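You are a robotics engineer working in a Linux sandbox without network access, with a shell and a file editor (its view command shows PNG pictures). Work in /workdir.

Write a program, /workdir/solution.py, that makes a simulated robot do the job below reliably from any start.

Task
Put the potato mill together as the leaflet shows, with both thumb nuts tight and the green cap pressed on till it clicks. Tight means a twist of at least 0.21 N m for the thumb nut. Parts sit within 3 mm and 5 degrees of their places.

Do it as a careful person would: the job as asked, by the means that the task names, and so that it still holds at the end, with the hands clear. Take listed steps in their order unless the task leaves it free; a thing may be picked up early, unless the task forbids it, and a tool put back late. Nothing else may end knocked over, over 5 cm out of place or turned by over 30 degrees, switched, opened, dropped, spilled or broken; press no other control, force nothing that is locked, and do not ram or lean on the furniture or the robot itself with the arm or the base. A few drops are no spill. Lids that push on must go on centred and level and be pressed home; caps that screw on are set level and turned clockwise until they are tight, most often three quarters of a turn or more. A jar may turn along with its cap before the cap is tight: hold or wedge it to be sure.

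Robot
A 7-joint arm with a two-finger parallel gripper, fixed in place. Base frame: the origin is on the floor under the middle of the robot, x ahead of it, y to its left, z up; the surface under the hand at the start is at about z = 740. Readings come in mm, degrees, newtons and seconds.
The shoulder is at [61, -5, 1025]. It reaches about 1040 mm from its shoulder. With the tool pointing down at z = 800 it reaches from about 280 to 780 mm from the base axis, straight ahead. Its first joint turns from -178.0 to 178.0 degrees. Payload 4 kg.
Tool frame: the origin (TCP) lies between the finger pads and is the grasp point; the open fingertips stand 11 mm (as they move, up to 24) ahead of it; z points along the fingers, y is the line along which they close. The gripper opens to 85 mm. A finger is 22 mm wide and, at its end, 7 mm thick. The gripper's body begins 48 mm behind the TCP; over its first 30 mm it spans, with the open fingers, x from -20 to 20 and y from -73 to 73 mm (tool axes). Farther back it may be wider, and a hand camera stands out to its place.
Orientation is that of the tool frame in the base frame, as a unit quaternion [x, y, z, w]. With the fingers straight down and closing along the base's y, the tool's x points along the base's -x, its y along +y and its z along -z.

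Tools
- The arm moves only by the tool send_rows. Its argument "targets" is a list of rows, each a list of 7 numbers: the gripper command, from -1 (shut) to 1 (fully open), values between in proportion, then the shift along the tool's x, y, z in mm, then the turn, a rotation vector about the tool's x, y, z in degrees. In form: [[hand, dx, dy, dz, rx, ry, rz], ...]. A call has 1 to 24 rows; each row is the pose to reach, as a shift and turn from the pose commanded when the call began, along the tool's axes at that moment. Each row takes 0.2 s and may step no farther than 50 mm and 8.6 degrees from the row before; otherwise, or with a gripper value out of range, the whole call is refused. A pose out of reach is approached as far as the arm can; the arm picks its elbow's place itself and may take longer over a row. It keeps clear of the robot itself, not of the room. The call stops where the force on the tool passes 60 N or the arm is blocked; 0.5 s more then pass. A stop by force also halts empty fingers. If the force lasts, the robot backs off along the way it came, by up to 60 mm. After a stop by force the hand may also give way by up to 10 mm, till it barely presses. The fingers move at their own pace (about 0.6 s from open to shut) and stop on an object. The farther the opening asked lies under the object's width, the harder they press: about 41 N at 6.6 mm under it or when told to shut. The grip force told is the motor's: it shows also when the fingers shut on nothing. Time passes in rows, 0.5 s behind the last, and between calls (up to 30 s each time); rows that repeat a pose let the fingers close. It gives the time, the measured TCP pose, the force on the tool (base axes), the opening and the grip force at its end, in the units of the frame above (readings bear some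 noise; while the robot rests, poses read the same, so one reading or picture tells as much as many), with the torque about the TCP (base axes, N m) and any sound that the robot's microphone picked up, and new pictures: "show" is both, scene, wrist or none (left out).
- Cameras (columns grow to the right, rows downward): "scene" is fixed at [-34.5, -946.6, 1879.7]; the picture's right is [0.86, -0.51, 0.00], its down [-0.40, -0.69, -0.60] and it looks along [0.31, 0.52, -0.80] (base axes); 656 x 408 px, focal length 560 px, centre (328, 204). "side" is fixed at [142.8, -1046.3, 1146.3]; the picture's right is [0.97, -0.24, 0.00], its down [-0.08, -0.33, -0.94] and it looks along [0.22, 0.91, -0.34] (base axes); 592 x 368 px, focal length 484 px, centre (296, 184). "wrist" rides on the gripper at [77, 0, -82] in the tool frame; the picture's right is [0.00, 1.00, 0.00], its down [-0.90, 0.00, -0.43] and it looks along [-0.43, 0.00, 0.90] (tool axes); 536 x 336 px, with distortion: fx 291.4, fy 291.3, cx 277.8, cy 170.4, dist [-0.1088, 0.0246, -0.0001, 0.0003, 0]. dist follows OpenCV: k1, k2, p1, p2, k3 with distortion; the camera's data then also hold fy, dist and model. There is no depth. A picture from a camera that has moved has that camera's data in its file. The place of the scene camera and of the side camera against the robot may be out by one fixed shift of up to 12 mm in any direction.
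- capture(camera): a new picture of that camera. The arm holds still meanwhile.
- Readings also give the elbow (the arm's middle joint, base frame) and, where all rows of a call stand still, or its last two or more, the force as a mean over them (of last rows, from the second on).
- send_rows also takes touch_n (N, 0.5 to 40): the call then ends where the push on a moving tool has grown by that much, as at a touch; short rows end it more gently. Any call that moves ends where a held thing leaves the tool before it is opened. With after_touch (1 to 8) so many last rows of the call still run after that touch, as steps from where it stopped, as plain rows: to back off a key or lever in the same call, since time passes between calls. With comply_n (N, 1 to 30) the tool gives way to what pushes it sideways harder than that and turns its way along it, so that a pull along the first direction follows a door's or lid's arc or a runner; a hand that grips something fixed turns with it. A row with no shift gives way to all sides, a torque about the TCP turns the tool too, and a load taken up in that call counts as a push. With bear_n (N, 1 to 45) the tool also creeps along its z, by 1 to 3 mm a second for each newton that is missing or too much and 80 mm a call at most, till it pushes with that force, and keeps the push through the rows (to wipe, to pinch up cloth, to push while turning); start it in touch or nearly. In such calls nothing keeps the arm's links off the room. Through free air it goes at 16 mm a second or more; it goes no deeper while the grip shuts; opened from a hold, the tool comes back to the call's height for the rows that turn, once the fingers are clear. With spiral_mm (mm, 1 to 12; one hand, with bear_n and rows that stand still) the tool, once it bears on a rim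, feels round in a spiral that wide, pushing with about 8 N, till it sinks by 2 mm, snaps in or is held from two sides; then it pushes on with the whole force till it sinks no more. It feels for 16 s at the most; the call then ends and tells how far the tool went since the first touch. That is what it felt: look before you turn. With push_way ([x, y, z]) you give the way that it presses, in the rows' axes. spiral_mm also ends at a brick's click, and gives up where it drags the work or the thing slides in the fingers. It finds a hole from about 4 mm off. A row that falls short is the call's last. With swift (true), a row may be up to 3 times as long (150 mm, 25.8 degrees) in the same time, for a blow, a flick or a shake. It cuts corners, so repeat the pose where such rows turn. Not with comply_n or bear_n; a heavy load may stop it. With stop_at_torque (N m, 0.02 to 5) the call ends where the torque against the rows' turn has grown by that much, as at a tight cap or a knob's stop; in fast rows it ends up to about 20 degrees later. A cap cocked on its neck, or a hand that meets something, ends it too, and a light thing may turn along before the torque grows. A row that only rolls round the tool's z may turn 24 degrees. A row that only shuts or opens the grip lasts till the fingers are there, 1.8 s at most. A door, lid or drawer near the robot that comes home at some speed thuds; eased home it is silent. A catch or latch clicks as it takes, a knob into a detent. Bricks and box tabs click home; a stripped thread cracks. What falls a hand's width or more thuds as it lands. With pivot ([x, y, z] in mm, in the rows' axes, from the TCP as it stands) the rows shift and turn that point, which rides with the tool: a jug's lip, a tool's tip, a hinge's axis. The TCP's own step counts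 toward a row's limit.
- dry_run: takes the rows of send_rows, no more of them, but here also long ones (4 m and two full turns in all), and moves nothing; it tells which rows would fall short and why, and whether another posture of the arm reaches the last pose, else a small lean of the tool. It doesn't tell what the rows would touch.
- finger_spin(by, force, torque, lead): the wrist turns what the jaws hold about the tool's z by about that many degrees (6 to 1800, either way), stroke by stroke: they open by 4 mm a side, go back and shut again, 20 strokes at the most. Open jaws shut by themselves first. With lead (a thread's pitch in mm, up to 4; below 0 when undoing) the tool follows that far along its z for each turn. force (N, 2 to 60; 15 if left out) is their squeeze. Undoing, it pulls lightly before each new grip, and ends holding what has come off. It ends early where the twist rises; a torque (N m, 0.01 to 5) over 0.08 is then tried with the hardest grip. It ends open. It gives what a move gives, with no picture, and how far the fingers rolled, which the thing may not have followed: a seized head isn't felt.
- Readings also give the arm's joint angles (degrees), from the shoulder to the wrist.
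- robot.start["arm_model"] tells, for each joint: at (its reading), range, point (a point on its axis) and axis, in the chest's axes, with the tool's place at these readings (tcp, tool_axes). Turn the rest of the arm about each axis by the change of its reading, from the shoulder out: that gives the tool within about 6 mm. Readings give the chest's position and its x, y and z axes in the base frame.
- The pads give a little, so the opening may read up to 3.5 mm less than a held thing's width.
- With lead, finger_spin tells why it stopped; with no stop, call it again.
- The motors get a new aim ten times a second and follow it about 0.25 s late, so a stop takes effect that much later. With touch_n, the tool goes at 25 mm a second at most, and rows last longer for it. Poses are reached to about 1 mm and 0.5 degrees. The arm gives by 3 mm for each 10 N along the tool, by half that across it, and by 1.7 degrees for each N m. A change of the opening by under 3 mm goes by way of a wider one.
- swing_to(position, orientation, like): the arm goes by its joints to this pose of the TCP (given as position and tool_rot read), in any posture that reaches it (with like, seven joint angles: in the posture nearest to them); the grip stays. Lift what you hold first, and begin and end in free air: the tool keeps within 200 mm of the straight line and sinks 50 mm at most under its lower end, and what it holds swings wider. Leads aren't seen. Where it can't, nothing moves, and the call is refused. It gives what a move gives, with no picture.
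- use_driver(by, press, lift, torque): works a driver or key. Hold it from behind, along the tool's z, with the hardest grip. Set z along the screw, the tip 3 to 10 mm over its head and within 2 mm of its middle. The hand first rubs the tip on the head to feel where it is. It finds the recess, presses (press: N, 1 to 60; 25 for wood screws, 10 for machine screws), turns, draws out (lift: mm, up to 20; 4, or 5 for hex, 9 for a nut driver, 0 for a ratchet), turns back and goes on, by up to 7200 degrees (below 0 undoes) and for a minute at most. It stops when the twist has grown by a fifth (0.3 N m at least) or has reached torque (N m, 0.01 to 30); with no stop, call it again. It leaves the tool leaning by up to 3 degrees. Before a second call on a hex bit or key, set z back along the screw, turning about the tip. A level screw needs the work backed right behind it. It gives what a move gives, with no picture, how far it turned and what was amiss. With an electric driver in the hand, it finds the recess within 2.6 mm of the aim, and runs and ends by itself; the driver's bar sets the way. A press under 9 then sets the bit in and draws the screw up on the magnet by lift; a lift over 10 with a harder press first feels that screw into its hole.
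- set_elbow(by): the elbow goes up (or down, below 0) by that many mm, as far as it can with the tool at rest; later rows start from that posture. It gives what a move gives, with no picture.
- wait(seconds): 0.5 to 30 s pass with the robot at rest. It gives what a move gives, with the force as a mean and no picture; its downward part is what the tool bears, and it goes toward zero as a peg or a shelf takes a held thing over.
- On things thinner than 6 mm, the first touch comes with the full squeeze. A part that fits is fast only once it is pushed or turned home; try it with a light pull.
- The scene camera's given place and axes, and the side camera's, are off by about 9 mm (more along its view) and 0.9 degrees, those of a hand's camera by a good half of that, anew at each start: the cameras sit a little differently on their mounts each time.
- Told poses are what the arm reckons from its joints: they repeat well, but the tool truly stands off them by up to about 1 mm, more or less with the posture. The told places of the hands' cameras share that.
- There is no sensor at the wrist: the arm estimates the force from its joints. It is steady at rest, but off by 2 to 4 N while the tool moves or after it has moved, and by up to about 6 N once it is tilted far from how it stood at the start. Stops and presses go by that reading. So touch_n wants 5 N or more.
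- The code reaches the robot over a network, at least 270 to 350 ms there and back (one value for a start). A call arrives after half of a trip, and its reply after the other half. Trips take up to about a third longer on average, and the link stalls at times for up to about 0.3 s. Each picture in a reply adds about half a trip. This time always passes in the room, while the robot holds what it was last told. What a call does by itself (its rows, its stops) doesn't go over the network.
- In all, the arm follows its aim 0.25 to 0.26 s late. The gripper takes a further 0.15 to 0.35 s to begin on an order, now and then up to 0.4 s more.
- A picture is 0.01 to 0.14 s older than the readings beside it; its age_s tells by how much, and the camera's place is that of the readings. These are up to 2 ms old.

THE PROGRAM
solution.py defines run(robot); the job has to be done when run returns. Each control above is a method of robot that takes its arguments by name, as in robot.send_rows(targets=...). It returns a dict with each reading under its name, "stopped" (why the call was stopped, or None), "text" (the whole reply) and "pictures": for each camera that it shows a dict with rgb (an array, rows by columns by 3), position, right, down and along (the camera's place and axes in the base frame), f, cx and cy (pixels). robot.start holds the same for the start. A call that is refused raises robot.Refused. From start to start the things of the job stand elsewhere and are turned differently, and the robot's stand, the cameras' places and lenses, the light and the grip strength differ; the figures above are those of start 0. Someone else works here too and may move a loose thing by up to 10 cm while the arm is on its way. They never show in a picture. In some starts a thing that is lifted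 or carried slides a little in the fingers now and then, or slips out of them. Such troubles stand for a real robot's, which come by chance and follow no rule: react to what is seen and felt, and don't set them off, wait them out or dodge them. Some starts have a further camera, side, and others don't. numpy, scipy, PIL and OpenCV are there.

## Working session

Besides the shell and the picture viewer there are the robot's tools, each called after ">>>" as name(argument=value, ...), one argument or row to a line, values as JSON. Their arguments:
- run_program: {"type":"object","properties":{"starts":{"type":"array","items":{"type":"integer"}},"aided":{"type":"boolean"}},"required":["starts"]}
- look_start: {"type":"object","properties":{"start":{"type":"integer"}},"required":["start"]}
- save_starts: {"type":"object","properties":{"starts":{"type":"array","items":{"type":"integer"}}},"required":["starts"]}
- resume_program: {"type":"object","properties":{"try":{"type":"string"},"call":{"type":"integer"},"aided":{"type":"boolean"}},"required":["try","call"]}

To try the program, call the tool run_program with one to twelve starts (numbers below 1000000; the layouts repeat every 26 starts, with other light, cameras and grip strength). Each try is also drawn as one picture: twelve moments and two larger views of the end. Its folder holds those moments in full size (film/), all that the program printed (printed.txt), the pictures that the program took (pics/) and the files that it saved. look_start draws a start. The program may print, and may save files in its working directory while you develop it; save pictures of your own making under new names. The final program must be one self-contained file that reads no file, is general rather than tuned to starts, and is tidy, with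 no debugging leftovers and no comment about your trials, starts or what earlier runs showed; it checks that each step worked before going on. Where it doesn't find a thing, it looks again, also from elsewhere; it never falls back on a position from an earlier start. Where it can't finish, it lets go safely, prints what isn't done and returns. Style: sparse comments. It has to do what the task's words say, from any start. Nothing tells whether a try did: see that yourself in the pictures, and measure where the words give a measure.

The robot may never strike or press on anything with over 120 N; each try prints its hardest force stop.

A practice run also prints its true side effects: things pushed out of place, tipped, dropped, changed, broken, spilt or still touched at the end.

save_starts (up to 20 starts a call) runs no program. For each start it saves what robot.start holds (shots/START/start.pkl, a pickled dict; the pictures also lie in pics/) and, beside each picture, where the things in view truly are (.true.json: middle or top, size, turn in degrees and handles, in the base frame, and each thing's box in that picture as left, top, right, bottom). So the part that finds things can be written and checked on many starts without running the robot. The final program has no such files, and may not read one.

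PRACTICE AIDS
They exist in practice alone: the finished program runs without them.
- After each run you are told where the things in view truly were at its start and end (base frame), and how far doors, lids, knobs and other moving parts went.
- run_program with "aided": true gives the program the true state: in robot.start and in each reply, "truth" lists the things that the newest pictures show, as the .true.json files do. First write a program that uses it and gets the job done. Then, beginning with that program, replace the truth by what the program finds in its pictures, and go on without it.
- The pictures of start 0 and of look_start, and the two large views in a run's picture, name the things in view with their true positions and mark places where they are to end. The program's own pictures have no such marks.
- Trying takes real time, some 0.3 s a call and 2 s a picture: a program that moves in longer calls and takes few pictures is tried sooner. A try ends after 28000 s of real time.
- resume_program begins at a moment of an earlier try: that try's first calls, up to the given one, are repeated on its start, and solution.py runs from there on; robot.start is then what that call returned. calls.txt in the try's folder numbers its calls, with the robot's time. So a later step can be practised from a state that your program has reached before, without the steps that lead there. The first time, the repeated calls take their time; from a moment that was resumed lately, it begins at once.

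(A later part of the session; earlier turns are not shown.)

```bash
cd /workdir; grep -v '^  #' runs/013_start17/log.txt | grep -v '^found' | cut -c1-230 | head -70; grep STRIP runs/013_start14/log.txt | cut -c1-300
```

```text
mount [-2.54, 1.23, 3.9] [-0.29, 0.29, -0.29] []
===== black sleeve 20 39
plan [('black sleeve', 12, 7)] 48
pick black sleeve lean 12.0 cost 6.54 support 0.88 moved 0.65 TRUE-est [-0.9, 0.2, 0.0] c [435, 506, 770] yaw 24.0/-150 tilt 0/0.0
width 19.9 20
in hand 0.72 0.72 shift [-0.36, -0.09, 0.03] turn [-0.04, -0.01, -0.01] TRUE-est [-1.0, 0.3, -0.2] c [268, 636, 954] yaw 86.0/-88 tilt 0/0.2
mate [441, 432] [0.18, -0.01, -0.25] [0.05, 0.06, 0.05] TRUE-est [-1.0, -0.2, 0.2] c [173, 654, 821] yaw -178.0/2 tilt 0/0.1
in hand 0.7 0.7 shift [-0.23, 0.09, 0.15] turn [-0.0, -0.04, 0.0] TRUE-est [-1.0, 0.1, 0.0] c [267, 658, 944] yaw 86.0/-88 tilt 0/0.5
mate [787, 779] [-0.04, 0.01, 0.04] [0.02, -0.0, 0.01] TRUE-est [-0.9, -0.2, 0.2] c [173, 654, 821] yaw -178.0/2 tilt 0/0.1
down left 7.43 rise 144.0 [0.84, -0.27] [2.6, -4.8, 12.9]
in hand 0.33 0.47 shift [-0.98, 0.22, 11.92] turn [0.01, 0.01, 0.0] TRUE-est [-1.1, 3.1, -44.8] c [264, 645, 788] yaw 47.0/-88 tilt 0/7.3
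mate [1233, 967] [-0.01, -0.02, 0.05] [-0.01, 0.0, -0.0] TRUE-est [-0.9, -0.2, 0.2] c [173, 654, 821] yaw -178.0/2 tilt 0/0.1
TROUBLE it has slid too far in the fingers
base now [-16.12, -71.67, 0.16] TRUE-est [2.3, 4.4, 4.0] c [160, 587, 825] yaw 146.0/-34 tilt 4/0.0
seated? [1.06, 1.7, 0.61] 0.53
plan [('black sleeve', 24, 10)] 40
pick black sleeve lean 24.0 cost 9.7 support 0.71 moved 0.7 TRUE-est [-0.5, 0.8, 0.0] c [464, 724, 770] yaw -19.0/-120 tilt 0/0.0
width 19.5 20
in hand 0.8 0.8 shift [-0.34, 0.13, -0.09] turn [-0.16, 0.08, -0.07] TRUE-est [-1.7, 0.3, -0.5] c [244, 511, 954] yaw 38.0/-64 tilt 0/0.2
mate [361, 257] [-1.11, 0.66, 1.34] [0.17, 0.06, -0.85] TRUE-est [3.3, 4.0, 2.7] c [160, 587, 825] yaw 146.0/-35 tilt 4/0.2
in hand 0.75 0.75 shift [-0.1, 0.06, 0.18] turn [-0.06, -0.03, -0.03] TRUE-est [-0.9, 0.9, -0.2] c [233, 530, 944] yaw 37.0/-65 tilt 0/0.3
mate [623, 480] [0.56, -0.2, 1.43] [-0.16, 0.11, 0.73] TRUE-est [2.6, 3.9, 1.2] c [160, 587, 825] yaw 146.0/-34 tilt 4/0.2
down left 106.58 rise 144.0 [0.51, -0.18] [-0.9, 0.6, 2.3]
in hand 0.81 0.81 shift [-0.22, -0.14, 0.1] turn [0.08, -0.06, 0.04] TRUE-est [-1.1, 0.6, 0.3] c [234, 531, 946] yaw 38.0/-64 tilt 1/0.4
mate [953, 770] [0.24, -0.18, 0.72] [-0.23, 0.14, 0.02] TRUE-est [2.2, 3.8, 0.5] c [160, 587, 825] yaw 146.0/-34 tilt 4/0.4
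down left 104.73 rise 144.0 [-0.29, 0.18] [0.3, -0.1, 0.2]
in hand 0.76 0.76 shift [-0.17, -0.06, 0.12] turn [0.07, -0.06, 0.03] TRUE-est [-1.9, 0.3, 0.6] c [234, 531, 947] yaw 38.0/-64 tilt 0/0.3
mate [1281, 1045] [0.13, -0.09, 0.22] [-0.29, 0.22, 0.0] TRUE-est [1.7, 3.5, 0.3] c [160, 587, 825] yaw 146.0/-34 tilt 4/0.7
down left 104.9 rise 144.0 [0.08, -0.38] [1.2, -0.6, 0.3]
in hand 0.8 0.8 shift [-0.1, 0.07, 0.12] turn [-0.02, -0.03, -0.01] TRUE-est [-1.8, 0.7, 0.5] c [234, 531, 948] yaw 38.0/-64 tilt 1/0.8
mate [1641, 1437] [0.01, -0.21, 0.17] [-0.81, 0.48, 0.24] TRUE-est [1.0, 2.5, 0.1] c [160, 587, 825] yaw 146.0/-34 tilt 4/1.7
down left 99.92 rise 144.0 [0.14, 1.03] [-0.4, 1.4, 2.0]
TROUBLE it does not go on
in hand 0.51 0.74 shift [1.06, -0.12, -3.94] turn [0.04, -0.24, 0.02] TRUE-est [-1.2, 0.8, 0.6] c [463, 724, 811] yaw -9.0/-120 tilt 1/0.3
base now [0.43, -0.07, 0.0] TRUE-est [0.6, 2.6, 0.1] c [160, 587, 825] yaw 146.0/-34 tilt 4/1.7
plan [('black sleeve', 24, 9)] 40
pick black sleeve lean 24.0 cost 9.09 support 0.73 moved 0.42 TRUE-est [-1.1, 0.6, 0.0] c [463, 724, 770] yaw -9.0/-105 tilt 0/0.0
width 19.9 20
in hand 0.81 0.81 shift [-0.0, -0.07, 0.07] turn [0.09, -0.05, 0.04] TRUE-est [-0.8, 1.0, 0.6] c [220, 518, 958] yaw -43.0/-139 tilt 2/1.7
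mate [364, 298] [-0.13, 0.04, 0.23] [-0.11, 0.03, -0.06] TRUE-est [0.7, 2.4, -0.1] c [160, 587, 825] yaw 146.0/-34 tilt 4/1.8
in hand 0.8 0.8 shift [-0.02, -0.03, 0.1] turn [0.02, 0.05, 0.01] TRUE-est [-1.5, 0.4, 0.5] c [235, 531, 948] yaw -43.0/-139 tilt 2/1.7
mate [708, 579] [-0.22, -0.02, 0.02] [-0.37, -0.01, 0.1] TRUE-est [0.9, 1.9, -0.1] c [160, 587, 825] yaw 146.0/-34 tilt 4/2.1
down left 96.58 rise 144.0 [0.76, 1.33] [2.3, -0.1, 0.0]
in hand 0.41 0.41 shift [0.07, -0.81, -0.04] turn [-0.08, -0.03, -0.04] TRUE-est [-1.4, -0.9, 9.1] c [235, 532, 957] yaw -42.0/-139 tilt 3/2.2
mate [1107, 995] [0.13, -0.2, 0.26] [-0.95, 0.44, -0.09] TRUE-est [0.2, 0.8, -0.3] c [160, 587, 825] yaw 146.0/-34 tilt 4/3.1
down left 95.23 rise 144.0 [0.32, 0.72] [0.8, -0.1, 3.0]
in hand 0.4 0.49 shift [0.04, 0.52, -4.39] turn [0.11, 0.12, 0.05] TRUE-est [-1.3, 0.0, 5.1] c [235, 531, 958] yaw -42.0/-139 tilt 5/3.0
mate [1488, 1422] [-0.0, -0.2, -0.15] [-0.43, 0.46, 0.15] TRUE-est [-0.5, 0.3, -0.1] c [160, 587, 825] yaw 146.0/-34 tilt 4/3.7
down left 98.76 rise 144.0 [-0.2, 0.12] [1.5, -0.7, 2.4]
in hand 0.59 0.74 shift [2.1, -0.24, -3.81] turn [0.15, -0.09, 0.07] TRUE-est [-1.3, -0.4, 1.1] c [237, 533, 954] yaw -41.0/-139 tilt 6/3.9
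mate [1847, 1784] [-0.06, -0.05, -0.12] [-0.04, 0.22, 0.06] TRUE-est [-0.7, 0.3, 0.1] c [160, 587, 825] yaw 146.0/-34 tilt 4/3.9
down left 19.59 rise 144.0 [-0.03, -4.49] [2.5, -1.2, 2.3]
TROUBLE it does not go on
in hand 0.83 0.83 shift [-0.26, 0.53, -0.67] turn [-0.2, 0.57, -0.08] TRUE-est [-1.5, 1.1, 0.2] c [463, 723, 806] yaw -8.0/-105 tilt 1/0.6
base now [1.74, 0.75, 0.0] TRUE-est [-1.4, 0.5, 0.1] c [161, 588, 825] yaw 147.0/-33 tilt 4/3.9
plan [('black sleeve', 24, 8)] 40
pick black sleeve lean 24.0 cost 8.08 support 0.7 moved 0.71 TRUE-est [-0.5, 0.8, 0.0] c [464, 724, 770] yaw -7.0/-135 tilt 0/0.0
width 19.9 20
in hand 0.84 0.84 shift [0.22, -0.26, 0.62] turn [0.22, -0.57, 0.09] TRUE-est [-1.1, 1.3, -0.0] c [224, 522, 958] yaw -18.0/-138 tilt 4/4.3
mate [371, 355] [-0.26, -0.03, -0.05] [-0.04, -0.03, -0.01] TRUE-est [-1.1, 0.5, 0.1] c [161, 588, 825] yaw 147.0/-33 tilt 4/3.9
in hand 0.83 0.83 shift [-0.02, -0.08, 0.18] turn [0.07, -0.04, 0.03] TRUE-est [-1.0, 0.9, 0.4] c [239, 536, 948] yaw -19.0/-138 tilt 4/3.9
mate [734, 711] [-0.11, 0.11, -0.04] [0.02, 0.05, -0.02] TRUE-est [-1.0, 0.4, 0.1] c [161, 588, 825] yaw 147.0/-33 tilt 4/3.9
down left 104.74 rise 144.0 [-0.07, -0.58] [0.5, -0.5, 2.5]
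in hand 0.85 0.85 shift [-0.04, 0.04, 0.09] turn [0.02, 0.02, 0.01] TRUE-est [-0.9, 1.0, 0.8] c [239, 536, 949] yaw -18.0/-138 tilt 4/3.8
mate [1116, 1081] [0.03, 0.01, -0.08] [0.03, 0.04, 0.0] TRUE-est [-1.1, 0.5, 0.2] c [161, 588, 825] yaw 147.0/-33 tilt 4/3.9
down left 104.74 rise 144.0 [0.55, 0.09] [1.0, 0.6, 1.4]
in hand 0.83 0.83 shift [-0.04, -0.01, 0.06] turn [0.02, -0.01, 0.01] TRUE-est [-1.2, 0.8, 0.4] c [239, 536, 947] yaw -19.0/-138 tilt 4/4.1
mate [1501, 1458] [0.06, 0.0, -0.07] [0.02, 0.04, -0.0] TRUE-est [-1.2, 0.5, 0.3] c [161, 588, 825] yaw 147.0/-33 tilt 4/3.9
down left 104.68 rise 144.0 [-0.17, 0.47] [2.4, 0.7, 0.7]
in hand 0.84 0.84 shift [-0.06, 0.06, 0.05] turn [-0.06, 0.01, -0.03] TRUE-est [-1.2, 1.0, -0.1] c [239, 536, 948] yaw -19.0/-138 tilt 4/3.8
STRIP 0.55 [0.13, -0.07, 0.0] ['fingers rolled: 90.0']
STRIP 0.7 [-0.03, 0.07, -0.09] ['fingers rolled: 90.0']
STRIP 0.9 [-0.18, -0.02, -0.02] ['fingers rolled: 90.0']
STRIP 1.2 [0.14, -0.02, 0.01] ['fingers rolled: 90.0']
STRIP 1.6 [0.16, -0.21, 0.05] ['fingers rolled: 90.0']
```

View /workdir/runs/013_start17/film.png

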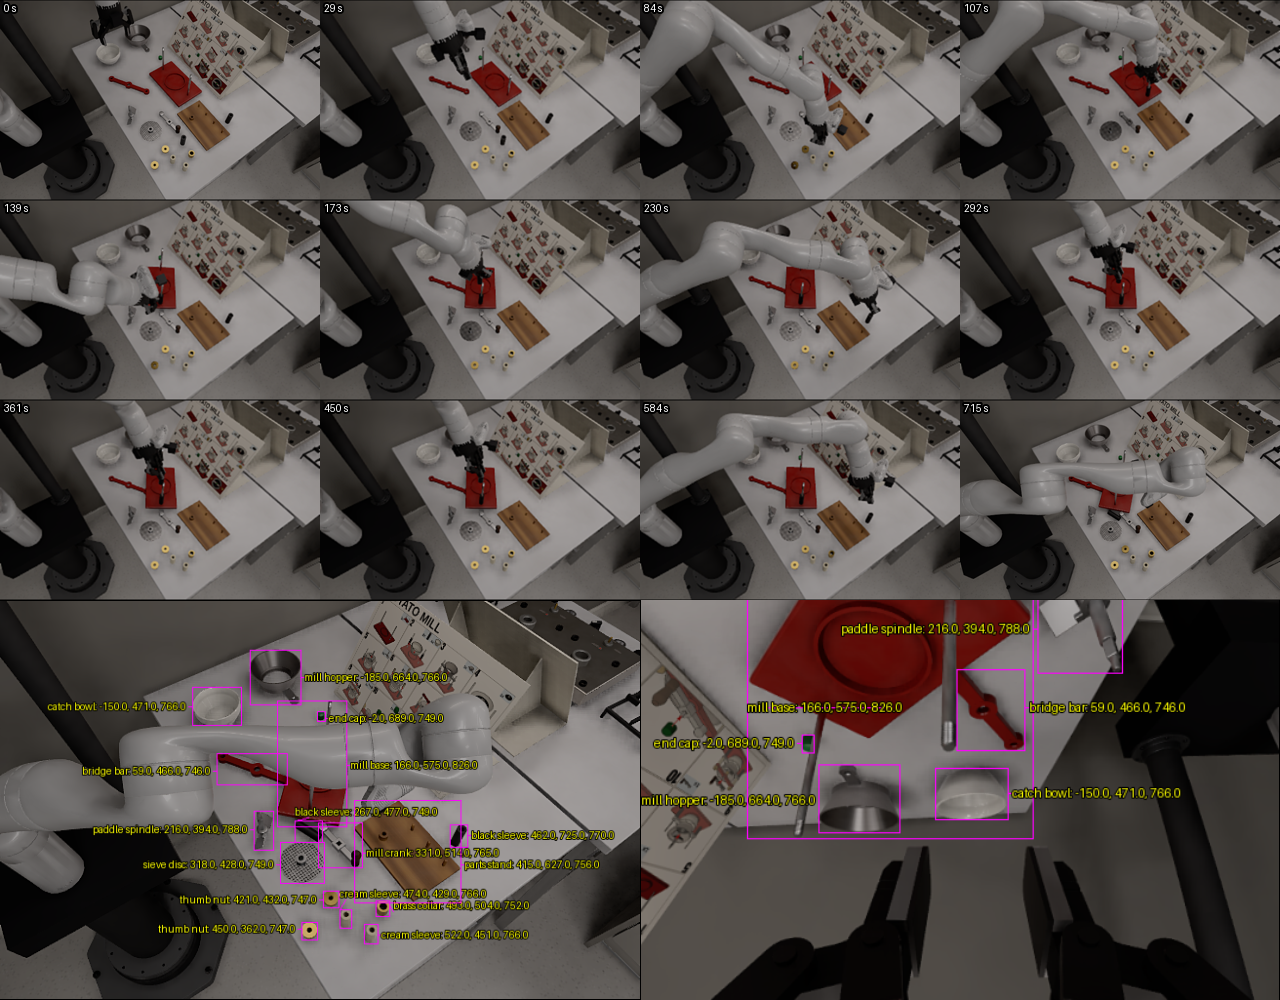

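```bash
cd /workdir && awk '/===== black/{f=1} f' runs/013_start17/log.txt | head -48 | cut -c1-330
```

```text
===== black sleeve 20 39
plan [('black sleeve', 12, 7)] 48
  #21 send_rows {'n': 1, 'to': [-0.2, 0.0, 0.0, 0.0, 0.0, 0.0, 0.0]} t 71.4 p [207.7, 701.5, 1063.1] F [-2, 3, -1] w 34.0 q [68, 46, -1, 40, -24, 76, 65]  
  #22 swing_to {} t 77.3 p [421.4, 499.3, 896.7] F [2, 1, 0] w 34.0 q [57, 41, 1, 76, 6, 52, -29]  
  #23 send_rows {'n': 2, 'to': [-0.2, -7.4, 0.0, 32.4, -0.3, 0.0, 0.1]} t 78.5 p [420.8, 499.0, 864.0] F [0, 2, 1] w 34.0 q [58, 44, 2, 78, 6, 48, -30]  
  #24 capture wrist
pick black sleeve lean 12.0 cost 6.54 support 0.88 moved 0.65 TRUE-est [-0.9, 0.2, 0.0] c [435, 506, 770] yaw 24.0/-150 tilt 0/0.0
  #25 send_rows {'n': 4, 'to': [-0.2, 0.7, 0.5, 33.1, 0.4, 0.0, 0.4]} t 80.8 p [427.4, 502.2, 831.5] F [0, 0, 0] w 34.0 q [57, 46, 2, 78, 6, 44, -30]  
  #26 send_rows {'touch_n': 9, 'n': 8, 'to': [-0.2, 0.2, 0.3, 27.7, -0.1, -0.2, -0.5]} t 83.5 p [432.3, 504.6, 804.3] F [1, 1, 1] w 34.0 q [57, 50, 1, 78, 6, 42, -30]  
  #27 send_rows {'n': 1, 'to': [-1.0, 0.0, 0.0, 0.0, 0.0, 0.0, 0.0]} t 85.0 p [432.4, 504.7, 804.7] F [1, 0, 1] w 19.9 q [57, 49, 1, 78, 6, 42, -30]  
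width 19.9 20
  #28 send_rows {'n': 5, 'to': [-1.0, 7.1, -0.0, -34.3, 0.0, 0.0, 0.0]} t 86.8 p [432.3, 505.2, 839.7] F [1, 1, -2] w 19.9 q [57, 47, 1, 76, 6, 47, -29]  
  #29 send_rows {'n': 5, 'to': [-1.0, 18.4, -0.1, -88.1, 0.0, 0.0, 0.0]} t 89.3 p [432.5, 504.8, 929.3] F [1, -1, 1] w 19.9 q [56, 41, 1, 70, 5, 59, -28]  
  #30 swing_to {} t 92.9 p [267.8, 633.3, 988.1] F [3, 0, 1] w 19.9 q [69, 45, -1, 51, -4, 73, 23]  
  #31 capture wrist
in hand 0.72 0.72 shift [-0.36, -0.09, 0.03] turn [-0.04, -0.01, -0.01] TRUE-est [-1.0, 0.3, -0.2] c [268, 636, 954] yaw 86.0/-88 tilt 0/0.2
mate [441, 432] [0.18, -0.01, -0.25] [0.05, 0.06, 0.05] TRUE-est [-1.0, -0.2, 0.2] c [173, 654, 821] yaw -178.0/2 tilt 0/0.1
  #32 send_rows {'n': 4, 'to': [-1.0, 19.7, -0.2, 14.8, 0.1, 0.2, -0.1]} t 95.3 p [266.6, 655.6, 977.7] F [2, 1, 1] w 19.9 q [70, 48, -1, 47, -4, 74, 22]  
  #33 capture wrist
in hand 0.7 0.7 shift [-0.23, 0.09, 0.15] turn [-0.0, -0.04, 0.0] TRUE-est [-1.0, 0.1, 0.0] c [267, 658, 944] yaw 86.0/-88 tilt 0/0.5
mate [787, 779] [-0.04, 0.01, 0.04] [0.02, -0.0, 0.01] TRUE-est [-0.9, -0.2, 0.2] c [173, 654, 821] yaw -178.0/2 tilt 0/0.1
  #34 send_rows {'n': 4, 'to': [-1.0, -1.4, -0.1, 8.1, 0.1, -0.4, -0.1]} t 97.8 p [266.6, 656.4, 970.0] F [2, 0, 0] w 19.9 q [70, 49, -1, 47, -4, 74, 22]  
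  #35 send_rows {'touch_n': 10, 'n': 9, 'to': [-1.0, -2.8, -0.1, 11.2, -0.3, 0.0, -0.1]} t 100.5 p [267.0, 655.4, 958.4] F [3, 0, 1] w 19.9 q [70, 49, -1, 48, -4, 72, 23]  
  #36 send_rows {'touch_n': 18, 'n': 18, 'to': [-1.0, -16.2, -0.2, 81.3, -0.1, 0.2, 0.2]} t 105.0 p [267.3, 655.8, 876.9] F [1, -1, 4] w 8.0 q [70, 52, -2, 57, -3, 60, 23]  
  #37 send_rows {'touch_n': 12, 'n': 5, 'to': [-1.0, -1.3, -0.9, 7.3, 0.3, -0.0, 0.1]} t 106.8 p [267.3, 655.7, 876.9] F [3, -5, 13] w 8.0 q [70, 52, -2, 58, -3, 59, 23]  
down left 7.43 rise 144.0 [0.84, -0.27] [2.6, -4.8, 12.9]
  #38 send_rows {'n': 18, 'to': [-1.0, 20.9, 0.2, -98.4, 0.0, 0.0, 0.0]} t 111.8 p [265.3, 647.6, 878.7] F [2, 2, -5] w 8.0 q [70, 56, -2, 48, -1, 71, 21] stopped in row 18: the arm was blocked; the commanded pose is now the measured one stops so far: 1
  #39 send_rows {'n': 10, 'to': [-1.0, 17.9, -0.2, -97.5, -0.8, 6.3, -0.4]} t 114.8 p [264.4, 643.7, 879.4] F [2, 2, -4] w 8.0 q [70, 56, -2, 47, 0, 73, 21] stopped in row 10: the arm was blocked; the commanded pose is now the measured one stops so far: 2
  #40 capture wrist
in hand 0.33 0.47 shift [-0.98, 0.22, 11.92] turn [0.01, 0.01, 0.0] TRUE-est [-1.1, 3.1, -44.8] c [264, 645, 788] yaw 47.0/-88 tilt 0/7.3
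mate [1233, 967] [-0.01, -0.02, 0.05] [-0.01, 0.0, -0.0] TRUE-est [-0.9, -0.2, 0.2] c [173, 654, 821] yaw -178.0/2 tilt 0/0.1
TROUBLE it has slid too far in the fingers
  #41 send_rows {'n': 7, 'to': [-1.0, -107.4, -42.2, -71.3, 0.0, 0.0, 0.0]} t 118.5 p [229.0, 529.4, 953.1] F [2, 1, -1] w 0.0 q [68, 35, -5, 75, 0, 66, 21] stopped in row 7: the held thing left the tool; the commanded pose is now the measured one stops so far: 2
  #42 send_rows {'n': 1, 'to': [-1.0, 0.0, 0.0, 0.0, 0.0, 0.0, 0.0]} t 119.6 p [229.0, 529.4, 952.3] F [2, 0, 0] w 0.0 q [68, 35, -5, 75, 0, 66, 21]  stops so far: 2
  #43 swing_to {} t 124.5 p [120.7, 510.1, 990.5] F [2, 1, 1] w 0.0 q [90, 21, -14, 104, 50, 50, -55]  stops so far: 2
  #44 capture wrist
  #45 send_rows {'n': 5, 'to': [-1.0, -61.7, 90.4, -4.1, 15.9, 11.1, 16.1]} t 127.2 p [195.4, 429.5, 999.8] F [1, 0, 0] w 0.0 q [60, 3, -14, 130, 26, 8, -30]  stops so far: 2
  #46 capture wrist
  #47 send_rows {'n': 5, 'to': [-1.0, 37.8, 101.7, 46.5, 22.8, -10.4, 3.0]} t 130.9 p [310.2, 449.6, 987.4] F [1, 2, -1] w 0.0 q [6, 32, -52, 102, -12, 38, 35]  stops so far: 2
  #48 capture wrist
base now [-16.12, -71.67, 0.16] TRUE-est [2.3, 4.4, 4.0] c [160, 587, 825] yaw 146.0/-34 tilt 4/0.0
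seated? [1.06, 1.7, 0.61] 0.53
found black sleeve [31.29, 0.82] TRUE-est [-1.4, 0.2, 0.8] c [236, 533, 792] yaw 14.0/-1 tilt 4/3.6
plan [('black sleeve', 24, 10)] 40
  #49 send_rows {'n': 1, 'to': [-0.2, 0.0, 0.0, 0.0, 0.0, 0.0, 0.0]} t 138.8 p [310.1, 449.6, 987.7] F [1, 3, 0] w 34.0 q [6, 32, -52, 102, -12, 38, 34]  stops so far: 2
  #50 swing_to {} t 142.7 p [448.0, 697.7, 895.4] F [3, 0, 1] w 34.0 q [61, 60, -1, 41, 2, 56, -2]  stops so far: 2
  #51 send_rows {'n': 3, 'to': [-0.2, -14.6, -0.4, 33.2, 0.0, 0.2, 0.0]} t 144.2 p [447.3, 698.6, 859.5] F [1, 2, 1] w 34.0 q [61, 62, -1, 44, 2, 51, -2]  stops so far: 2
  #52 capture wrist
```

```bash
cd /workdir && for s in 10 12 14 20 23 24 7; do echo start $s; grep -E 'finger_spin|^stroke|stop_at_torque' runs/013_start$s/log.txt | sed -E "s/'force': 15, //; s/, 'lead': 1.25//; s/ q \[[^]]*\]//" | cut -c1-250; done
```

```text
start 10
stroke 0.0 23 [66.19, 38.56, 0.0, 75.51, -0.02, 65.75, 87.75] [66.19, 38.56, 0.0, 75.51, -0.02, 65.75, -88.25]
  #380 finger_spin {'by': 1800, 'torque': 0.4} t 873.0 p [281.9, 505.7, 919.0] F [-1, 1, 0] w 44.4  fingers rolled: 1000.0 | strokes: 6
  #382 finger_spin {'by': 1800, 'torque': 0.4} t 947.5 p [282.2, 506.3, 919.3] F [-1, 0, -1] w 44.4  fingers rolled: 900.0 | strokes: 6
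  #384 finger_spin {'by': 1800, 'torque': 0.4} t 1014.2 p [282.1, 506.0, 919.9] F [0, 0, -2] w 44.0  fingers rolled: 720.0 | strokes: 5
  #386 finger_spin {'by': 1800, 'torque': 0.4} t 1081.8 p [281.3, 505.9, 919.7] F [-1, -1, -2] w 44.8  fingers rolled: 423.0 | strokes: 7
  #388 finger_spin {'by': 1800, 'torque': 0.4} t 1119.1 p [282.1, 506.0, 921.9] F [-1, -1, -1] w 45.2 the twist at the wrist rose to the torque asked for fingers rolled: 111.0 | strokes: 5 | stopped: the twist at the wrist rose to the torque asked fo
stroke 0.0 23 [85.07, 27.75, 0.0, 95.41, 0.14, 56.65, 84.9] [85.07, 27.75, 0.0, 95.41, 0.14, 56.65, -91.1]
  #416 finger_spin {'by': 1800, 'torque': 0.4} t 1239.4 p [99.7, 460.2, 917.8] F [1, 1, 1] w 44.8  fingers rolled: 770.0 | strokes: 5
  #418 finger_spin {'by': 1800, 'torque': 0.4} t 1304.6 p [99.6, 460.2, 916.9] F [0, -1, -1] w 44.8  fingers rolled: 870.0 | strokes: 6
  #420 finger_spin {'by': 1800, 'torque': 0.4} t 1370.3 p [99.5, 460.3, 917.3] F [-1, 0, -2] w 45.6  fingers rolled: 740.0 | strokes: 5
  #422 finger_spin {'by': 1800, 'torque': 0.4} t 1438.3 p [99.5, 459.9, 918.3] F [-1, -1, -2] w 44.0  fingers rolled: 730.0 | strokes: 5
  #424 finger_spin {'by': 1800, 'torque': 0.4} t 1502.9 p [100.0, 460.1, 918.4] F [-1, 1, 0] w 45.2  fingers rolled: 550.0 | strokes: 6
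  #426 finger_spin {'by': 1800, 'torque': 0.4} t 1574.1 p [99.1, 460.2, 919.0] F [-2, 0, 0] w 44.8  fingers rolled: 501.0 | strokes: 7
  #428 finger_spin {'by': 1800, 'torque': 0.4} t 1654.5 p [99.5, 460.4, 918.1] F [0, -2, -2] w 45.6  fingers rolled: 777.0 | strokes: 6
  #435 finger_spin {'by': 1800, 'torque': 0.4} t 1737.8 p [99.1, 460.3, 918.0] F [0, -1, -2] w 45.2  fingers rolled: 567.0 | strokes: 5
  #437 finger_spin {'by': 1800, 'torque': 0.4} t 1811.6 p [99.4, 459.7, 918.5] F [1, -1, -2] w 44.8 the twist at the wrist rose to the torque asked for fingers rolled: 536.0 | strokes: 7 | stopped: the twist at the wrist rose to the torque asked for
start 12
stroke 0.0 23 [-20.85, 19.58, -0.0, 109.02, -0.19, 51.29, 89.81] [-20.85, 19.58, -0.0, 109.02, -0.19, 51.29, -86.19]
  #293 finger_spin {'by': 1800, 'torque': 0.4} t 614.3 p [423.8, -137.0, 917.8] F [-1, 0, -2] w 44.0  fingers rolled: 1030.0 | strokes: 6
  #295 finger_spin {'by': 1800, 'torque': 0.4} t 675.6 p [423.8, -137.1, 917.3] F [0, 0, -2] w 44.4  fingers rolled: 730.0 | strokes: 5
  #297 finger_spin {'by': 1800, 'torque': 0.4} t 738.3 p [422.5, -137.7, 920.7] F [1, 0, -2] w 44.0  fingers rolled: 600.0 | strokes: 6
  #299 finger_spin {'by': 1800, 'torque': 0.4} t 800.2 p [423.1, -137.4, 921.5] F [0, 0, -1] w 44.4  fingers rolled: 521.0 | strokes: 6
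  #301 finger_spin {'by': 1800, 'torque': 0.4} t 859.0 p [423.4, -137.2, 921.6] F [0, 0, -1] w 44.4 the twist at the wrist rose to the torque asked for fingers rolled: 238.0 | strokes: 7 | stopped: the twist at the wrist rose to the torque asked for
stroke 0.0 23 [-15.14, 41.06, -0.0, 70.75, -0.19, 68.15, 84.04] [-15.14, 41.06, -0.0, 70.75, -0.19, 68.15, -91.96]
  #329 finger_spin {'by': 1800, 'torque': 0.4} t 978.5 p [611.2, -147.2, 918.3] F [-1, -1, 0] w 44.4  fingers rolled: 990.0 | strokes: 6
  #331 finger_spin {'by': 1800, 'torque': 0.4} t 1040.0 p [612.0, -147.6, 918.9] F [-1, -1, -1] w 44.4  fingers rolled: 720.0 | strokes: 5
  #333 finger_spin {'by': 1800, 'torque': 0.4} t 1106.4 p [611.4, -147.6, 918.4] F [0, 1, -1] w 44.4  fingers rolled: 531.0 | strokes: 6
  #335 finger_spin {'by': 1800, 'torque': 0.4} t 1175.9 p [612.0, -148.3, 920.5] F [0, -1, -1] w 44.4  fingers rolled: 476.0 | strokes: 8
  #337 finger_spin {'by': 1800, 'torque': 0.4} t 1235.6 p [611.7, -147.5, 920.5] F [0, -1, -2] w 44.4 the twist at the wrist rose to the torque asked for fingers rolled: 419.0 | strokes: 7 | stopped: the twist at the wrist rose to the torque asked fo
start 14
stroke 0.0 23 [79.11, 46.95, 0.0, 59.14, 0.21, 73.82, 91.87] [79.11, 46.95, 0.0, 59.14, 0.21, 73.82, -84.13]
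  #275 finger_spin {'by': 1800, 'torque': 0.4} t 626.6 p [178.0, 600.6, 917.2] F [-2, 0, -1] w 44.3  fingers rolled: 990.0 | strokes: 6
  #277 finger_spin {'by': 1800, 'torque': 0.4} t 700.6 p [178.5, 600.1, 917.6] F [0, 0, 0] w 44.7  fingers rolled: 890.0 | strokes: 6
  #279 finger_spin {'by': 1800, 'torque': 0.4} t 742.0 p [177.6, 600.6, 920.0] F [-2, 0, -2] w 44.7 the twist at the wrist rose to the torque asked for fingers rolled: 295.0 | strokes: 4 | stopped: the twist at the wrist rose to the torque asked for
stroke 0.0 23 [95.0, 46.75, -3.59, 59.54, 2.82, 73.89, 88.7] [95.0, 46.75, -3.59, 59.54, 2.82, 73.89, -87.3]
  #308 finger_spin {'by': 1800, 'torque': 0.4} t 863.3 p [-9.9, 603.7, 918.1] F [-1, 2, -1] w 44.1  fingers rolled: 991.0 | strokes: 6
  #310 finger_spin {'by': 1800, 'torque': 0.4} t 926.9 p [-9.7, 603.9, 920.0] F [0, -1, -1] w 44.3  fingers rolled: 710.0 | strokes: 5
  #312 finger_spin {'by': 1800, 'torque': 0.4} t 985.3 p [-9.8, 604.5, 918.8] F [-2, 1, -1] w 43.7 the twist at the wrist rose to the torque asked for fingers rolled: 476.0 | strokes: 5 | stopped: the twist at the wrist rose to the torque asked for
  #313 finger_spin {'by': 90, 'torque': 0.55} t 994.6 p [-10.6, 604.8, 918.4] F [0, -2, -1] w 44.3  fingers rolled: 90.0 | strokes: 2
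  #314 finger_spin {'by': 90, 'torque': 0.7} t 1018.1 p [-10.9, 604.5, 918.9] F [0, 0, -2] w 44.3  fingers rolled: 90.0 | strokes: 2
  #315 finger_spin {'by': 90, 'torque': 0.9} t 1033.0 p [-9.9, 603.8, 918.6] F [-1, 1, -2] w 44.3  fingers rolled: 90.0 | strokes: 2
  #316 finger_spin {'by': 90, 'torque': 1.2} t 1054.3 p [-10.4, 604.2, 918.8] F [-1, -1, -1] w 44.3  fingers rolled: 90.0 | strokes: 2
  #317 finger_spin {'by': 90, 'torque': 1.6} t 1068.9 p [-9.7, 603.3, 918.6] F [-2, -2, -2] w 44.3  fingers rolled: 90.0 | strokes: 2
start 20
stroke 0.0 23 [68.06, 47.02, -0.0, 59.04, 0.04, 73.69, 88.94] [68.06, 47.02, -0.0, 59.04, 0.04, 73.69, -87.06]
  #285 finger_spin {'by': 1800, 'torque': 0.4} t 646.2 p [287.5, 567.4, 917.0] F [1, 2, 1] w 44.1  fingers rolled: 990.0 | strokes: 6
  #287 finger_spin {'by': 1800, 'torque': 0.4} t 720.1 p [287.8, 568.4, 918.3] F [0, -1, 0] w 43.3  fingers rolled: 890.0 | strokes: 6
  #289 finger_spin {'by': 1800, 'torque': 0.4} t 760.2 p [288.0, 567.5, 919.1] F [1, -1, -1] w 44.1 the twist at the wrist rose to the torque asked for fingers rolled: 296.0 | strokes: 4 | stopped: the twist at the wrist rose to the torque asked for
stroke 0.0 23 [85.55, 37.3, -0.0, 78.21, 0.28, 64.27, 87.17] [85.55, 37.3, -0.0, 78.21, 0.28, 64.27, -88.83]
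  #318 finger_spin {'by': 1800, 'torque': 0.4} t 886.0 p [102.3, 538.5, 917.6] F [0, -1, 0] w 44.1  fingers rolled: 1001.0 | strokes: 6
  #320 finger_spin {'by': 1800, 'torque': 0.4} t 959.9 p [101.9, 538.7, 916.5] F [1, -1, 0] w 44.1  fingers rolled: 900.0 | strokes: 6
  #322 finger_spin {'by': 1800, 'torque': 0.4} t 999.9 p [102.0, 538.5, 918.6] F [1, -2, 0] w 44.1 the twist at the wrist rose to the torque asked for fingers rolled: 270.0 | strokes: 4 | stopped: the twist at the wrist rose to the torque asked for
start 23
stroke 0.0 23 [95.0, 36.32, -9.93, 80.33, 6.49, 64.04, 91.18] [95.0, 36.32, -9.93, 80.33, 6.49, 64.04, -84.82]
  #353 finger_spin {'by': 1800, 'torque': 0.4} t 791.8 p [-42.5, 517.3, 918.5] F [0, -1, 1] w 44.8  fingers rolled: 570.0 | strokes: 7
  #355 finger_spin {'by': 1800, 'torque': 0.4} t 855.7 p [-42.1, 516.6, 917.2] F [0, -1, 1] w 44.8  fingers rolled: 820.0 | strokes: 6
  #357 finger_spin {'by': 1800, 'torque': 0.4} t 922.6 p [-42.2, 516.6, 918.2] F [-2, -2, -1] w 45.2  fingers rolled: 760.0 | strokes: 5
  #359 finger_spin {'by': 1800, 'torque': 0.4} t 948.1 p [-40.4, 518.4, 919.9] F [0, -1, 1] w 43.7 the twist at the wrist rose to the torque asked for fingers rolled: 31.0 | strokes: 2 | stopped: the twist at the wrist rose to the torque asked for
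stroke 0.0 23 [80.24, 31.06, 0.0, 89.52, 0.01, 59.36, 85.0] [80.24, 31.06, 0.0, 89.52, 0.01, 59.36, -91.0]
  #386 finger_spin {'by': 1800, 'torque': 0.4} t 1077.6 p [142.7, 481.4, 915.8] F [0, -2, 0] w 44.1  fingers rolled: 831.0 | strokes: 6
  #388 finger_spin {'by': 1800, 'torque': 0.4} t 1101.9 p [141.9, 481.0, 921.1] F [-1, -1, -1] w 28.9 the arm has no room for the strokes fingers rolled: 0.0 | strokes: 3 | stopped: the arm has no room for the strokes
  #390 finger_spin {'by': 1800, 'torque': 0.4} t 1124.8 p [142.0, 481.0, 921.0] F [-2, -2, -1] w 28.9 the arm has no room for the strokes fingers rolled: 0.0 | strokes: 3 | stopped: the arm has no room for the strokes
  #392 finger_spin {'by': 1800, 'torque': 0.4} t 1149.1 p [142.3, 481.0, 921.2] F [-2, -2, -1] w 28.9 the arm has no room for the strokes fingers rolled: 0.0 | strokes: 3 | stopped: the arm has no room for the strokes
  #394 finger_spin {'by': 1800, 'torque': 0.4} t 1173.8 p [142.6, 481.4, 921.4] F [-1, 0, -1] w 28.9 the arm has no room for the strokes fingers rolled: 0.0 | strokes: 3 | stopped: the arm has no room for the strokes
  #396 finger_spin {'by': 1800, 'torque': 0.4} t 1197.3 p [142.4, 481.4, 921.0] F [-1, -1, 1] w 28.9 the arm has no room for the strokes fingers rolled: 0.0 | strokes: 3 | stopped: the arm has no room for the strokes
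  #398 finger_spin {'by': 1800, 'torque': 0.4} t 1220.3 p [142.0, 481.0, 920.8] F [-2, -1, 0] w 28.9 the arm has no room for the strokes fingers rolled: 0.0 | strokes: 3 | stopped: the arm has no room for the strokes
  #407 finger_spin {'by': 1800, 'torque': 0.4} t 1316.9 p [143.4, 482.1, 915.8] F [2, -1, -1] w 44.5  fingers rolled: 831.0 | strokes: 6
  #409 finger_spin {'by': 1800, 'torque': 0.4} t 1341.1 p [141.9, 481.2, 921.0] F [0, 0, -2] w 29.6 the arm has no room for the strokes fingers rolled: 0.0 | strokes: 3 | stopped: the arm has no room for the strokes
  #411 finger_spin {'by': 1800, 'torque': 0.4} t 1364.6 p [142.3, 481.3, 920.7] F [-1, -1, -2] w 29.6 the arm has no room for the strokes fingers rolled: 0.0 | strokes: 3 | stopped: the arm has no room for the strokes
  #413 finger_spin {'by': 1800, 'torque': 0.4} t 1388.4 p [142.4, 481.3, 921.1] F [-1, 0, -2] w 29.3 the arm has no room for the strokes fingers rolled: 0.0 | strokes: 3 | stopped: the arm has no room for the strokes
  #415 finger_spin {'by': 1800, 'torque': 0.4} t 1411.9 p [141.7, 481.1, 921.1] F [-1, 0, -2] w 29.3 the arm has no room for the strokes fingers rolled: 0.0 | strokes: 3 | stopped: the arm has no room for the strokes
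  #417 finger_spin {'by': 1800, 'torque': 0.4} t 1435.6 p [142.1, 481.4, 921.3] F [0, 0, -2] w 29.3 the arm has no room for the strokes fingers rolled: 0.0 | strokes: 3 | stopped: the arm has no room for the strokes
  #419 finger_spin {'by': 1800, 'torque': 0.4} t 1459.3 p [142.5, 481.6, 921.1] F [-1, -1, 0] w 28.9 the arm has no room for the strokes fingers rolled: 0.0 | strokes: 3 | stopped: the arm has no room for the strokes
  #428 finger_spin {'by': 1800, 'torque': 0.4} t 1558.5 p [142.9, 482.5, 918.8] F [0, 0, 0] w 45.2  fingers rolled: 631.0 | strokes: 8
  #430 finger_spin {'by': 1800, 'torque': 0.4} t 1606.7 p [143.1, 482.1, 919.3] F [0, 0, -1] w 44.5 the twist at the wrist rose to the torque asked for fingers rolled: 348.0 | strokes: 5 | stopped: the twist at the wrist rose to the torque asked for
start 24
stroke 0.0 23 [89.87, 43.47, 0.0, 65.98, -0.1, 70.53, 90.61] [89.87, 43.47, 0.0, 65.98, -0.1, 70.53, -85.39]
  #266 finger_spin {'by': 1800, 'torque': 0.4} t 577.8 p [61.6, 587.3, 916.1] F [-1, -2, 0] w 44.8  fingers rolled: 1001.0 | strokes: 6
  #268 finger_spin {'by': 1800, 'torque': 0.4} t 639.7 p [61.7, 587.2, 917.0] F [-1, -2, -2] w 44.8  fingers rolled: 710.0 | strokes: 5
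  #270 finger_spin {'by': 1800, 'torque': 0.4} t 696.4 p [63.1, 587.2, 919.7] F [-3, -2, -2] w 45.2 the twist at the wrist rose to the torque asked for fingers rolled: 450.0 | strokes: 5 | stopped: the twist at the wrist rose to the torque asked for
stroke 0.0 23 [77.17, 25.01, 0.0, 100.15, -0.18, 54.82, 87.07] [77.17, 25.01, 0.0, 100.15, -0.18, 54.82, -88.93]
  #297 finger_spin {'by': 1800, 'torque': 0.4} t 808.1 p [156.5, 425.0, 917.4] F [-1, 0, -1] w 44.4  fingers rolled: 820.0 | strokes: 6
  #299 finger_spin {'by': 1800, 'torque': 0.4} t 873.0 p [156.5, 425.4, 916.6] F [-1, -3, 0] w 44.4  fingers rolled: 870.0 | strokes: 6
  #301 finger_spin {'by': 1800, 'torque': 0.4} t 938.0 p [156.4, 424.6, 918.2] F [-1, -2, -2] w 44.4 the twist at the wrist rose to the torque asked for fingers rolled: 510.0 | strokes: 6 | stopped: the twist at the wrist rose to the torque asked for
start 7
```

```bash
cd /workdir && grep -v '^  #' runs/013_start2/log.txt | awk '/===== spindle/{f=1} f' | cut -c1-200 | head -70
```

```text
===== spindle 139 315
plan [('spindle', 102, 16), ('spindle', -51, 32)] 0
pick spindle lean 102 cost 16.2 support 0.64 moved 1.57 TRUE-est [1.2, -0.7, 2.3] c [400, 556, 753] yaw 177.0/177 tilt 102/102.7
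width 11.6 12
in hand 0.64 0.64 shift [-0.11, 0.12, -0.47] turn [0.03, 0.13, 0.1] TRUE-est [1.4, -2.1, 1.9] c [382, 261, 786] yaw 0.0/-0 tilt 97/97.7
plan [('spindle', -51, 32)] 0
pick spindle lean -51 cost 31.84 support 0.74 moved 2.63 TRUE-est [0.5, -0.3, -0.2] c [382, 261, 749] yaw -1.0/180 tilt 97/97.8
width 12.0 12
in hand 0.6 0.6 shift [-0.42, 0.25, 0.0] turn [-0.37, 0.19, -0.06] TRUE-est [3.3, -1.2, -1.1] c [568, 456, 940] yaw 83.0/-97 tilt 7/0.3
mate [144, 121] [-1.24, 0.54, 0.0] [0.0, 0.0, 0.0] TRUE-est [2.3, -1.6, -0.0] c [565, 457, 831] yaw -37.0/-112 tilt 0/0.1
in hand 0.6 0.6 shift [-0.04, 0.2, 0.15] turn [-0.21, -0.03, 0.03] TRUE-est [3.0, -1.5, -1.1] c [566, 457, 899] yaw 83.0/-97 tilt 7/0.1
mate [264, 216] [0.3, 0.02, 0.0] [0.0, 0.0, 0.0] TRUE-est [2.0, -1.6, -0.0] c [565, 457, 831] yaw -37.0/-112 tilt 0/0.1
down left 16.32 rise 16.0 [0.03, 0.15] [2.0, -1.3, 1.2]
in hand 0.61 0.61 shift [-0.13, -0.04, 0.12] turn [-0.15, 0.01, -0.2] TRUE-est [2.5, -1.0, -0.4] c [566, 457, 900] yaw 82.0/-97 tilt 7/0.2
mate [395, 330] [0.3, -0.0, 0.0] [0.0, 0.0, 0.0] TRUE-est [1.7, -1.6, -0.0] c [565, 457, 831] yaw -37.0/-112 tilt 0/0.1
down left 16.88 rise 16.0 [-0.28, 0.47] [2.1, -1.5, 0.9]
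in hand 0.56 0.56 shift [-0.06, -0.27, 0.22] turn [0.04, 0.08, -0.44] TRUE-est [2.4, -1.4, -0.6] c [566, 457, 899] yaw 82.0/-97 tilt 6/0.6
mate [525, 437] [-0.1, -0.04, 0.0] [0.0, 0.0, 0.0] TRUE-est [1.8, -1.6, -0.0] c [565, 457, 831] yaw -37.0/-112 tilt 0/0.1
down left 16.2 rise 16.0 [-0.2, -0.0] [1.3, -2.2, 0.9]
in hand 0.59 0.59 shift [-0.08, 0.07, 0.18] turn [-0.13, 0.03, -0.2] TRUE-est [2.2, -1.5, -0.1] c [565, 458, 900] yaw 82.0/-97 tilt 7/0.4
mate [651, 543] [-0.01, 0.04, 0.0] [0.0, 0.0, 0.0] TRUE-est [1.8, -1.6, -0.0] c [565, 457, 831] yaw -37.0/-112 tilt 0/0.1
down left 16.68 rise 16.0 [0.41, -0.53] [1.3, -1.6, 1.2]
TROUBLE it does not go on
in hand 0.52 0.52 shift [-0.64, 0.26, 0.5] turn [-0.22, 0.1, 0.22] TRUE-est [0.5, 1.0, 0.6] c [382, 265, 784] yaw -1.0/180 tilt 91/97.9
base now [0.0, 0.0, 0.0] TRUE-est [1.1, -0.8, 0.5] c [565, 458, 821] yaw -97.0/83 tilt 0/0.1
plan [('spindle', -114, 3), ('spindle', -51, 32)] 0
pick spindle lean -114 cost 2.83 support 0.62 moved 2.06 TRUE-est [0.7, -2.6, -0.2] c [383, 263, 749] yaw 0.0/-180 tilt 97/97.8
width 12.0 12
in hand 0.65 0.65 shift [1.11, 0.07, 0.74] turn [-0.3, -0.02, -0.14] TRUE-est [0.6, -0.7, 1.2] c [382, 264, 784] yaw 0.0/180 tilt 97/97.5
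plan [('spindle', -114, 3), ('spindle', -51, 32)] 0
pick spindle lean -114 cost 2.83 support 0.65 moved 0.35 TRUE-est [0.6, -1.1, -0.2] c [382, 263, 749] yaw 0.0/-180 tilt 97/97.8
width 12.0 12
in hand 0.55 0.64 shift [0.24, 0.53, 1.63] turn [-0.82, -0.07, 0.96] TRUE-est [0.8, -1.0, 1.5] c [382, 263, 784] yaw -1.0/179 tilt 98/98.0
plan [('spindle', -114, 3), ('spindle', -51, 32)] 0
pick spindle lean -114 cost 2.83 support 0.61 moved 0.93 TRUE-est [1.6, -2.5, -0.2] c [382, 262, 749] yaw 0.0/180 tilt 97/97.8
width 12.0 12
in hand 0.61 0.71 shift [0.67, 0.32, 1.3] turn [-0.33, -0.54, 0.22] TRUE-est [1.1, -0.7, 1.0] c [382, 263, 784] yaw 0.0/179 tilt 96/97.3
plan [('spindle', -114, 3), ('spindle', -51, 32)] 0
pick spindle lean -114 cost 2.83 support 0.63 moved 1.26 TRUE-est [0.0, -1.9, -0.2] c [382, 263, 749] yaw 0.0/-179 tilt 97/97.8
width 12.0 12
in hand 0.66 0.66 shift [0.98, -0.26, 0.8] turn [-0.05, -0.03, -0.85] TRUE-est [0.9, -1.1, 0.9] c [382, 264, 784] yaw 1.0/-180 tilt 97/97.9
plan [('spindle', -114, 3), ('spindle', -51, 32)] 0
pick spindle lean -114 cost 2.83 support 0.63 moved 1.04 TRUE-est [0.4, -2.8, -0.2] c [382, 262, 749] yaw 0.0/-179 tilt 97/97.8
width 12.0 12
in hand 0.51 0.51 shift [0.82, 0.51, 0.9] turn [0.4, -0.05, -0.03] TRUE-est [0.4, -0.6, 1.8] c [381, 264, 784] yaw -1.0/180 tilt 94/97.7
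plan [('spindle', -114, 3), ('spindle', -51, 32)] 0
pick spindle lean -114 cost 2.83 support 0.63 moved 0.92 TRUE-est [1.0, -1.8, -0.2] c [382, 263, 749] yaw -1.0/179 tilt 97/97.8
width 12.0 12
in hand 0.5 0.65 shift [0.52, -0.01, 2.8] turn [-0.1, -0.3, -0.04] TRUE-est [1.0, 0.1, 2.8] c [382, 264, 784] yaw 0.0/180 tilt 96/97.4
plan [('spindle', -114, 3), ('spindle', -51, 32)] 0
pick spindle lean -114 cost 2.83 support 0.66 moved 1.86 TRUE-est [0.3, -2.7, -0.2] c [382, 263, 749] yaw 0.0/-179 tilt 97/97.8
width 12.0 12
TROUBLE it slipped out of the fingers
base now [0.0, 0.0, 0.0] TRUE-est [1.1, -0.8, 0.5] c [565, 458, 821] yaw -97.0/83 tilt 0/0.1
found spindle [78.13, 0.79] TRUE-est [1.3, -0.8, -0.2] c [390, 257, 749] yaw 2.0/2 tilt 97/97.8
plan [('spindle', -51, 32)] 0
pick spindle lean -51 cost 31.78 support 0.77 moved 1.18 TRUE-est [0.4, 0.0, -0.2] c [390, 257, 749] yaw 2.0/-177 tilt 97/97.8
width 12.0 12
TROUBLE it slipped out of the fingers
base now [0.0, 0.0, 0.0] TRUE-est [1.1, -0.8, 0.5] c [565, 458, 821] yaw -97.0/83 tilt 0/0.1
found spindle [78.58, 0.81] TRUE-est [0.4, -1.1, -0.2] c [391, 252, 749] yaw 4.0/6 tilt 97/97.8
plan [('spindle', -114, 3), ('spindle', -51, 32)] 0
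pick spindle lean -114 cost 2.89 support 0.57 moved 0.68 TRUE-est [0.2, -1.7, -0.2] c [391, 252, 749] yaw 4.0/-175 tilt 97/97.8
width 12.0 12
in hand 0.57 0.57 shift [0.46, 0.44, 0.14] turn [0.19, -0.21, -0.03] TRUE-est [0.5, -1.2, 0.9] c [382, 263, 785] yaw 0.0/-180 tilt 94/97.5
plan [('spindle', -114, 3), ('spindle', -51, 32)] 0
pick spindle lean -114 cost 2.83 support 0.67 moved 1.03 TRUE-est [0.7, -2.9, -0.2] c [382, 262, 749] yaw -1.0/-180 tilt 97/97.8
width 12.0 12
in hand 0.7 0.7 shift [0.87, -0.02, 0.46] turn [-0.68, -0.27, -0.07] TRUE-est [1.3, -1.9, 0.8] c [382, 263, 784] yaw 1.0/-180 tilt 96/97.5
FAILED it would not go into its place 359 754
```

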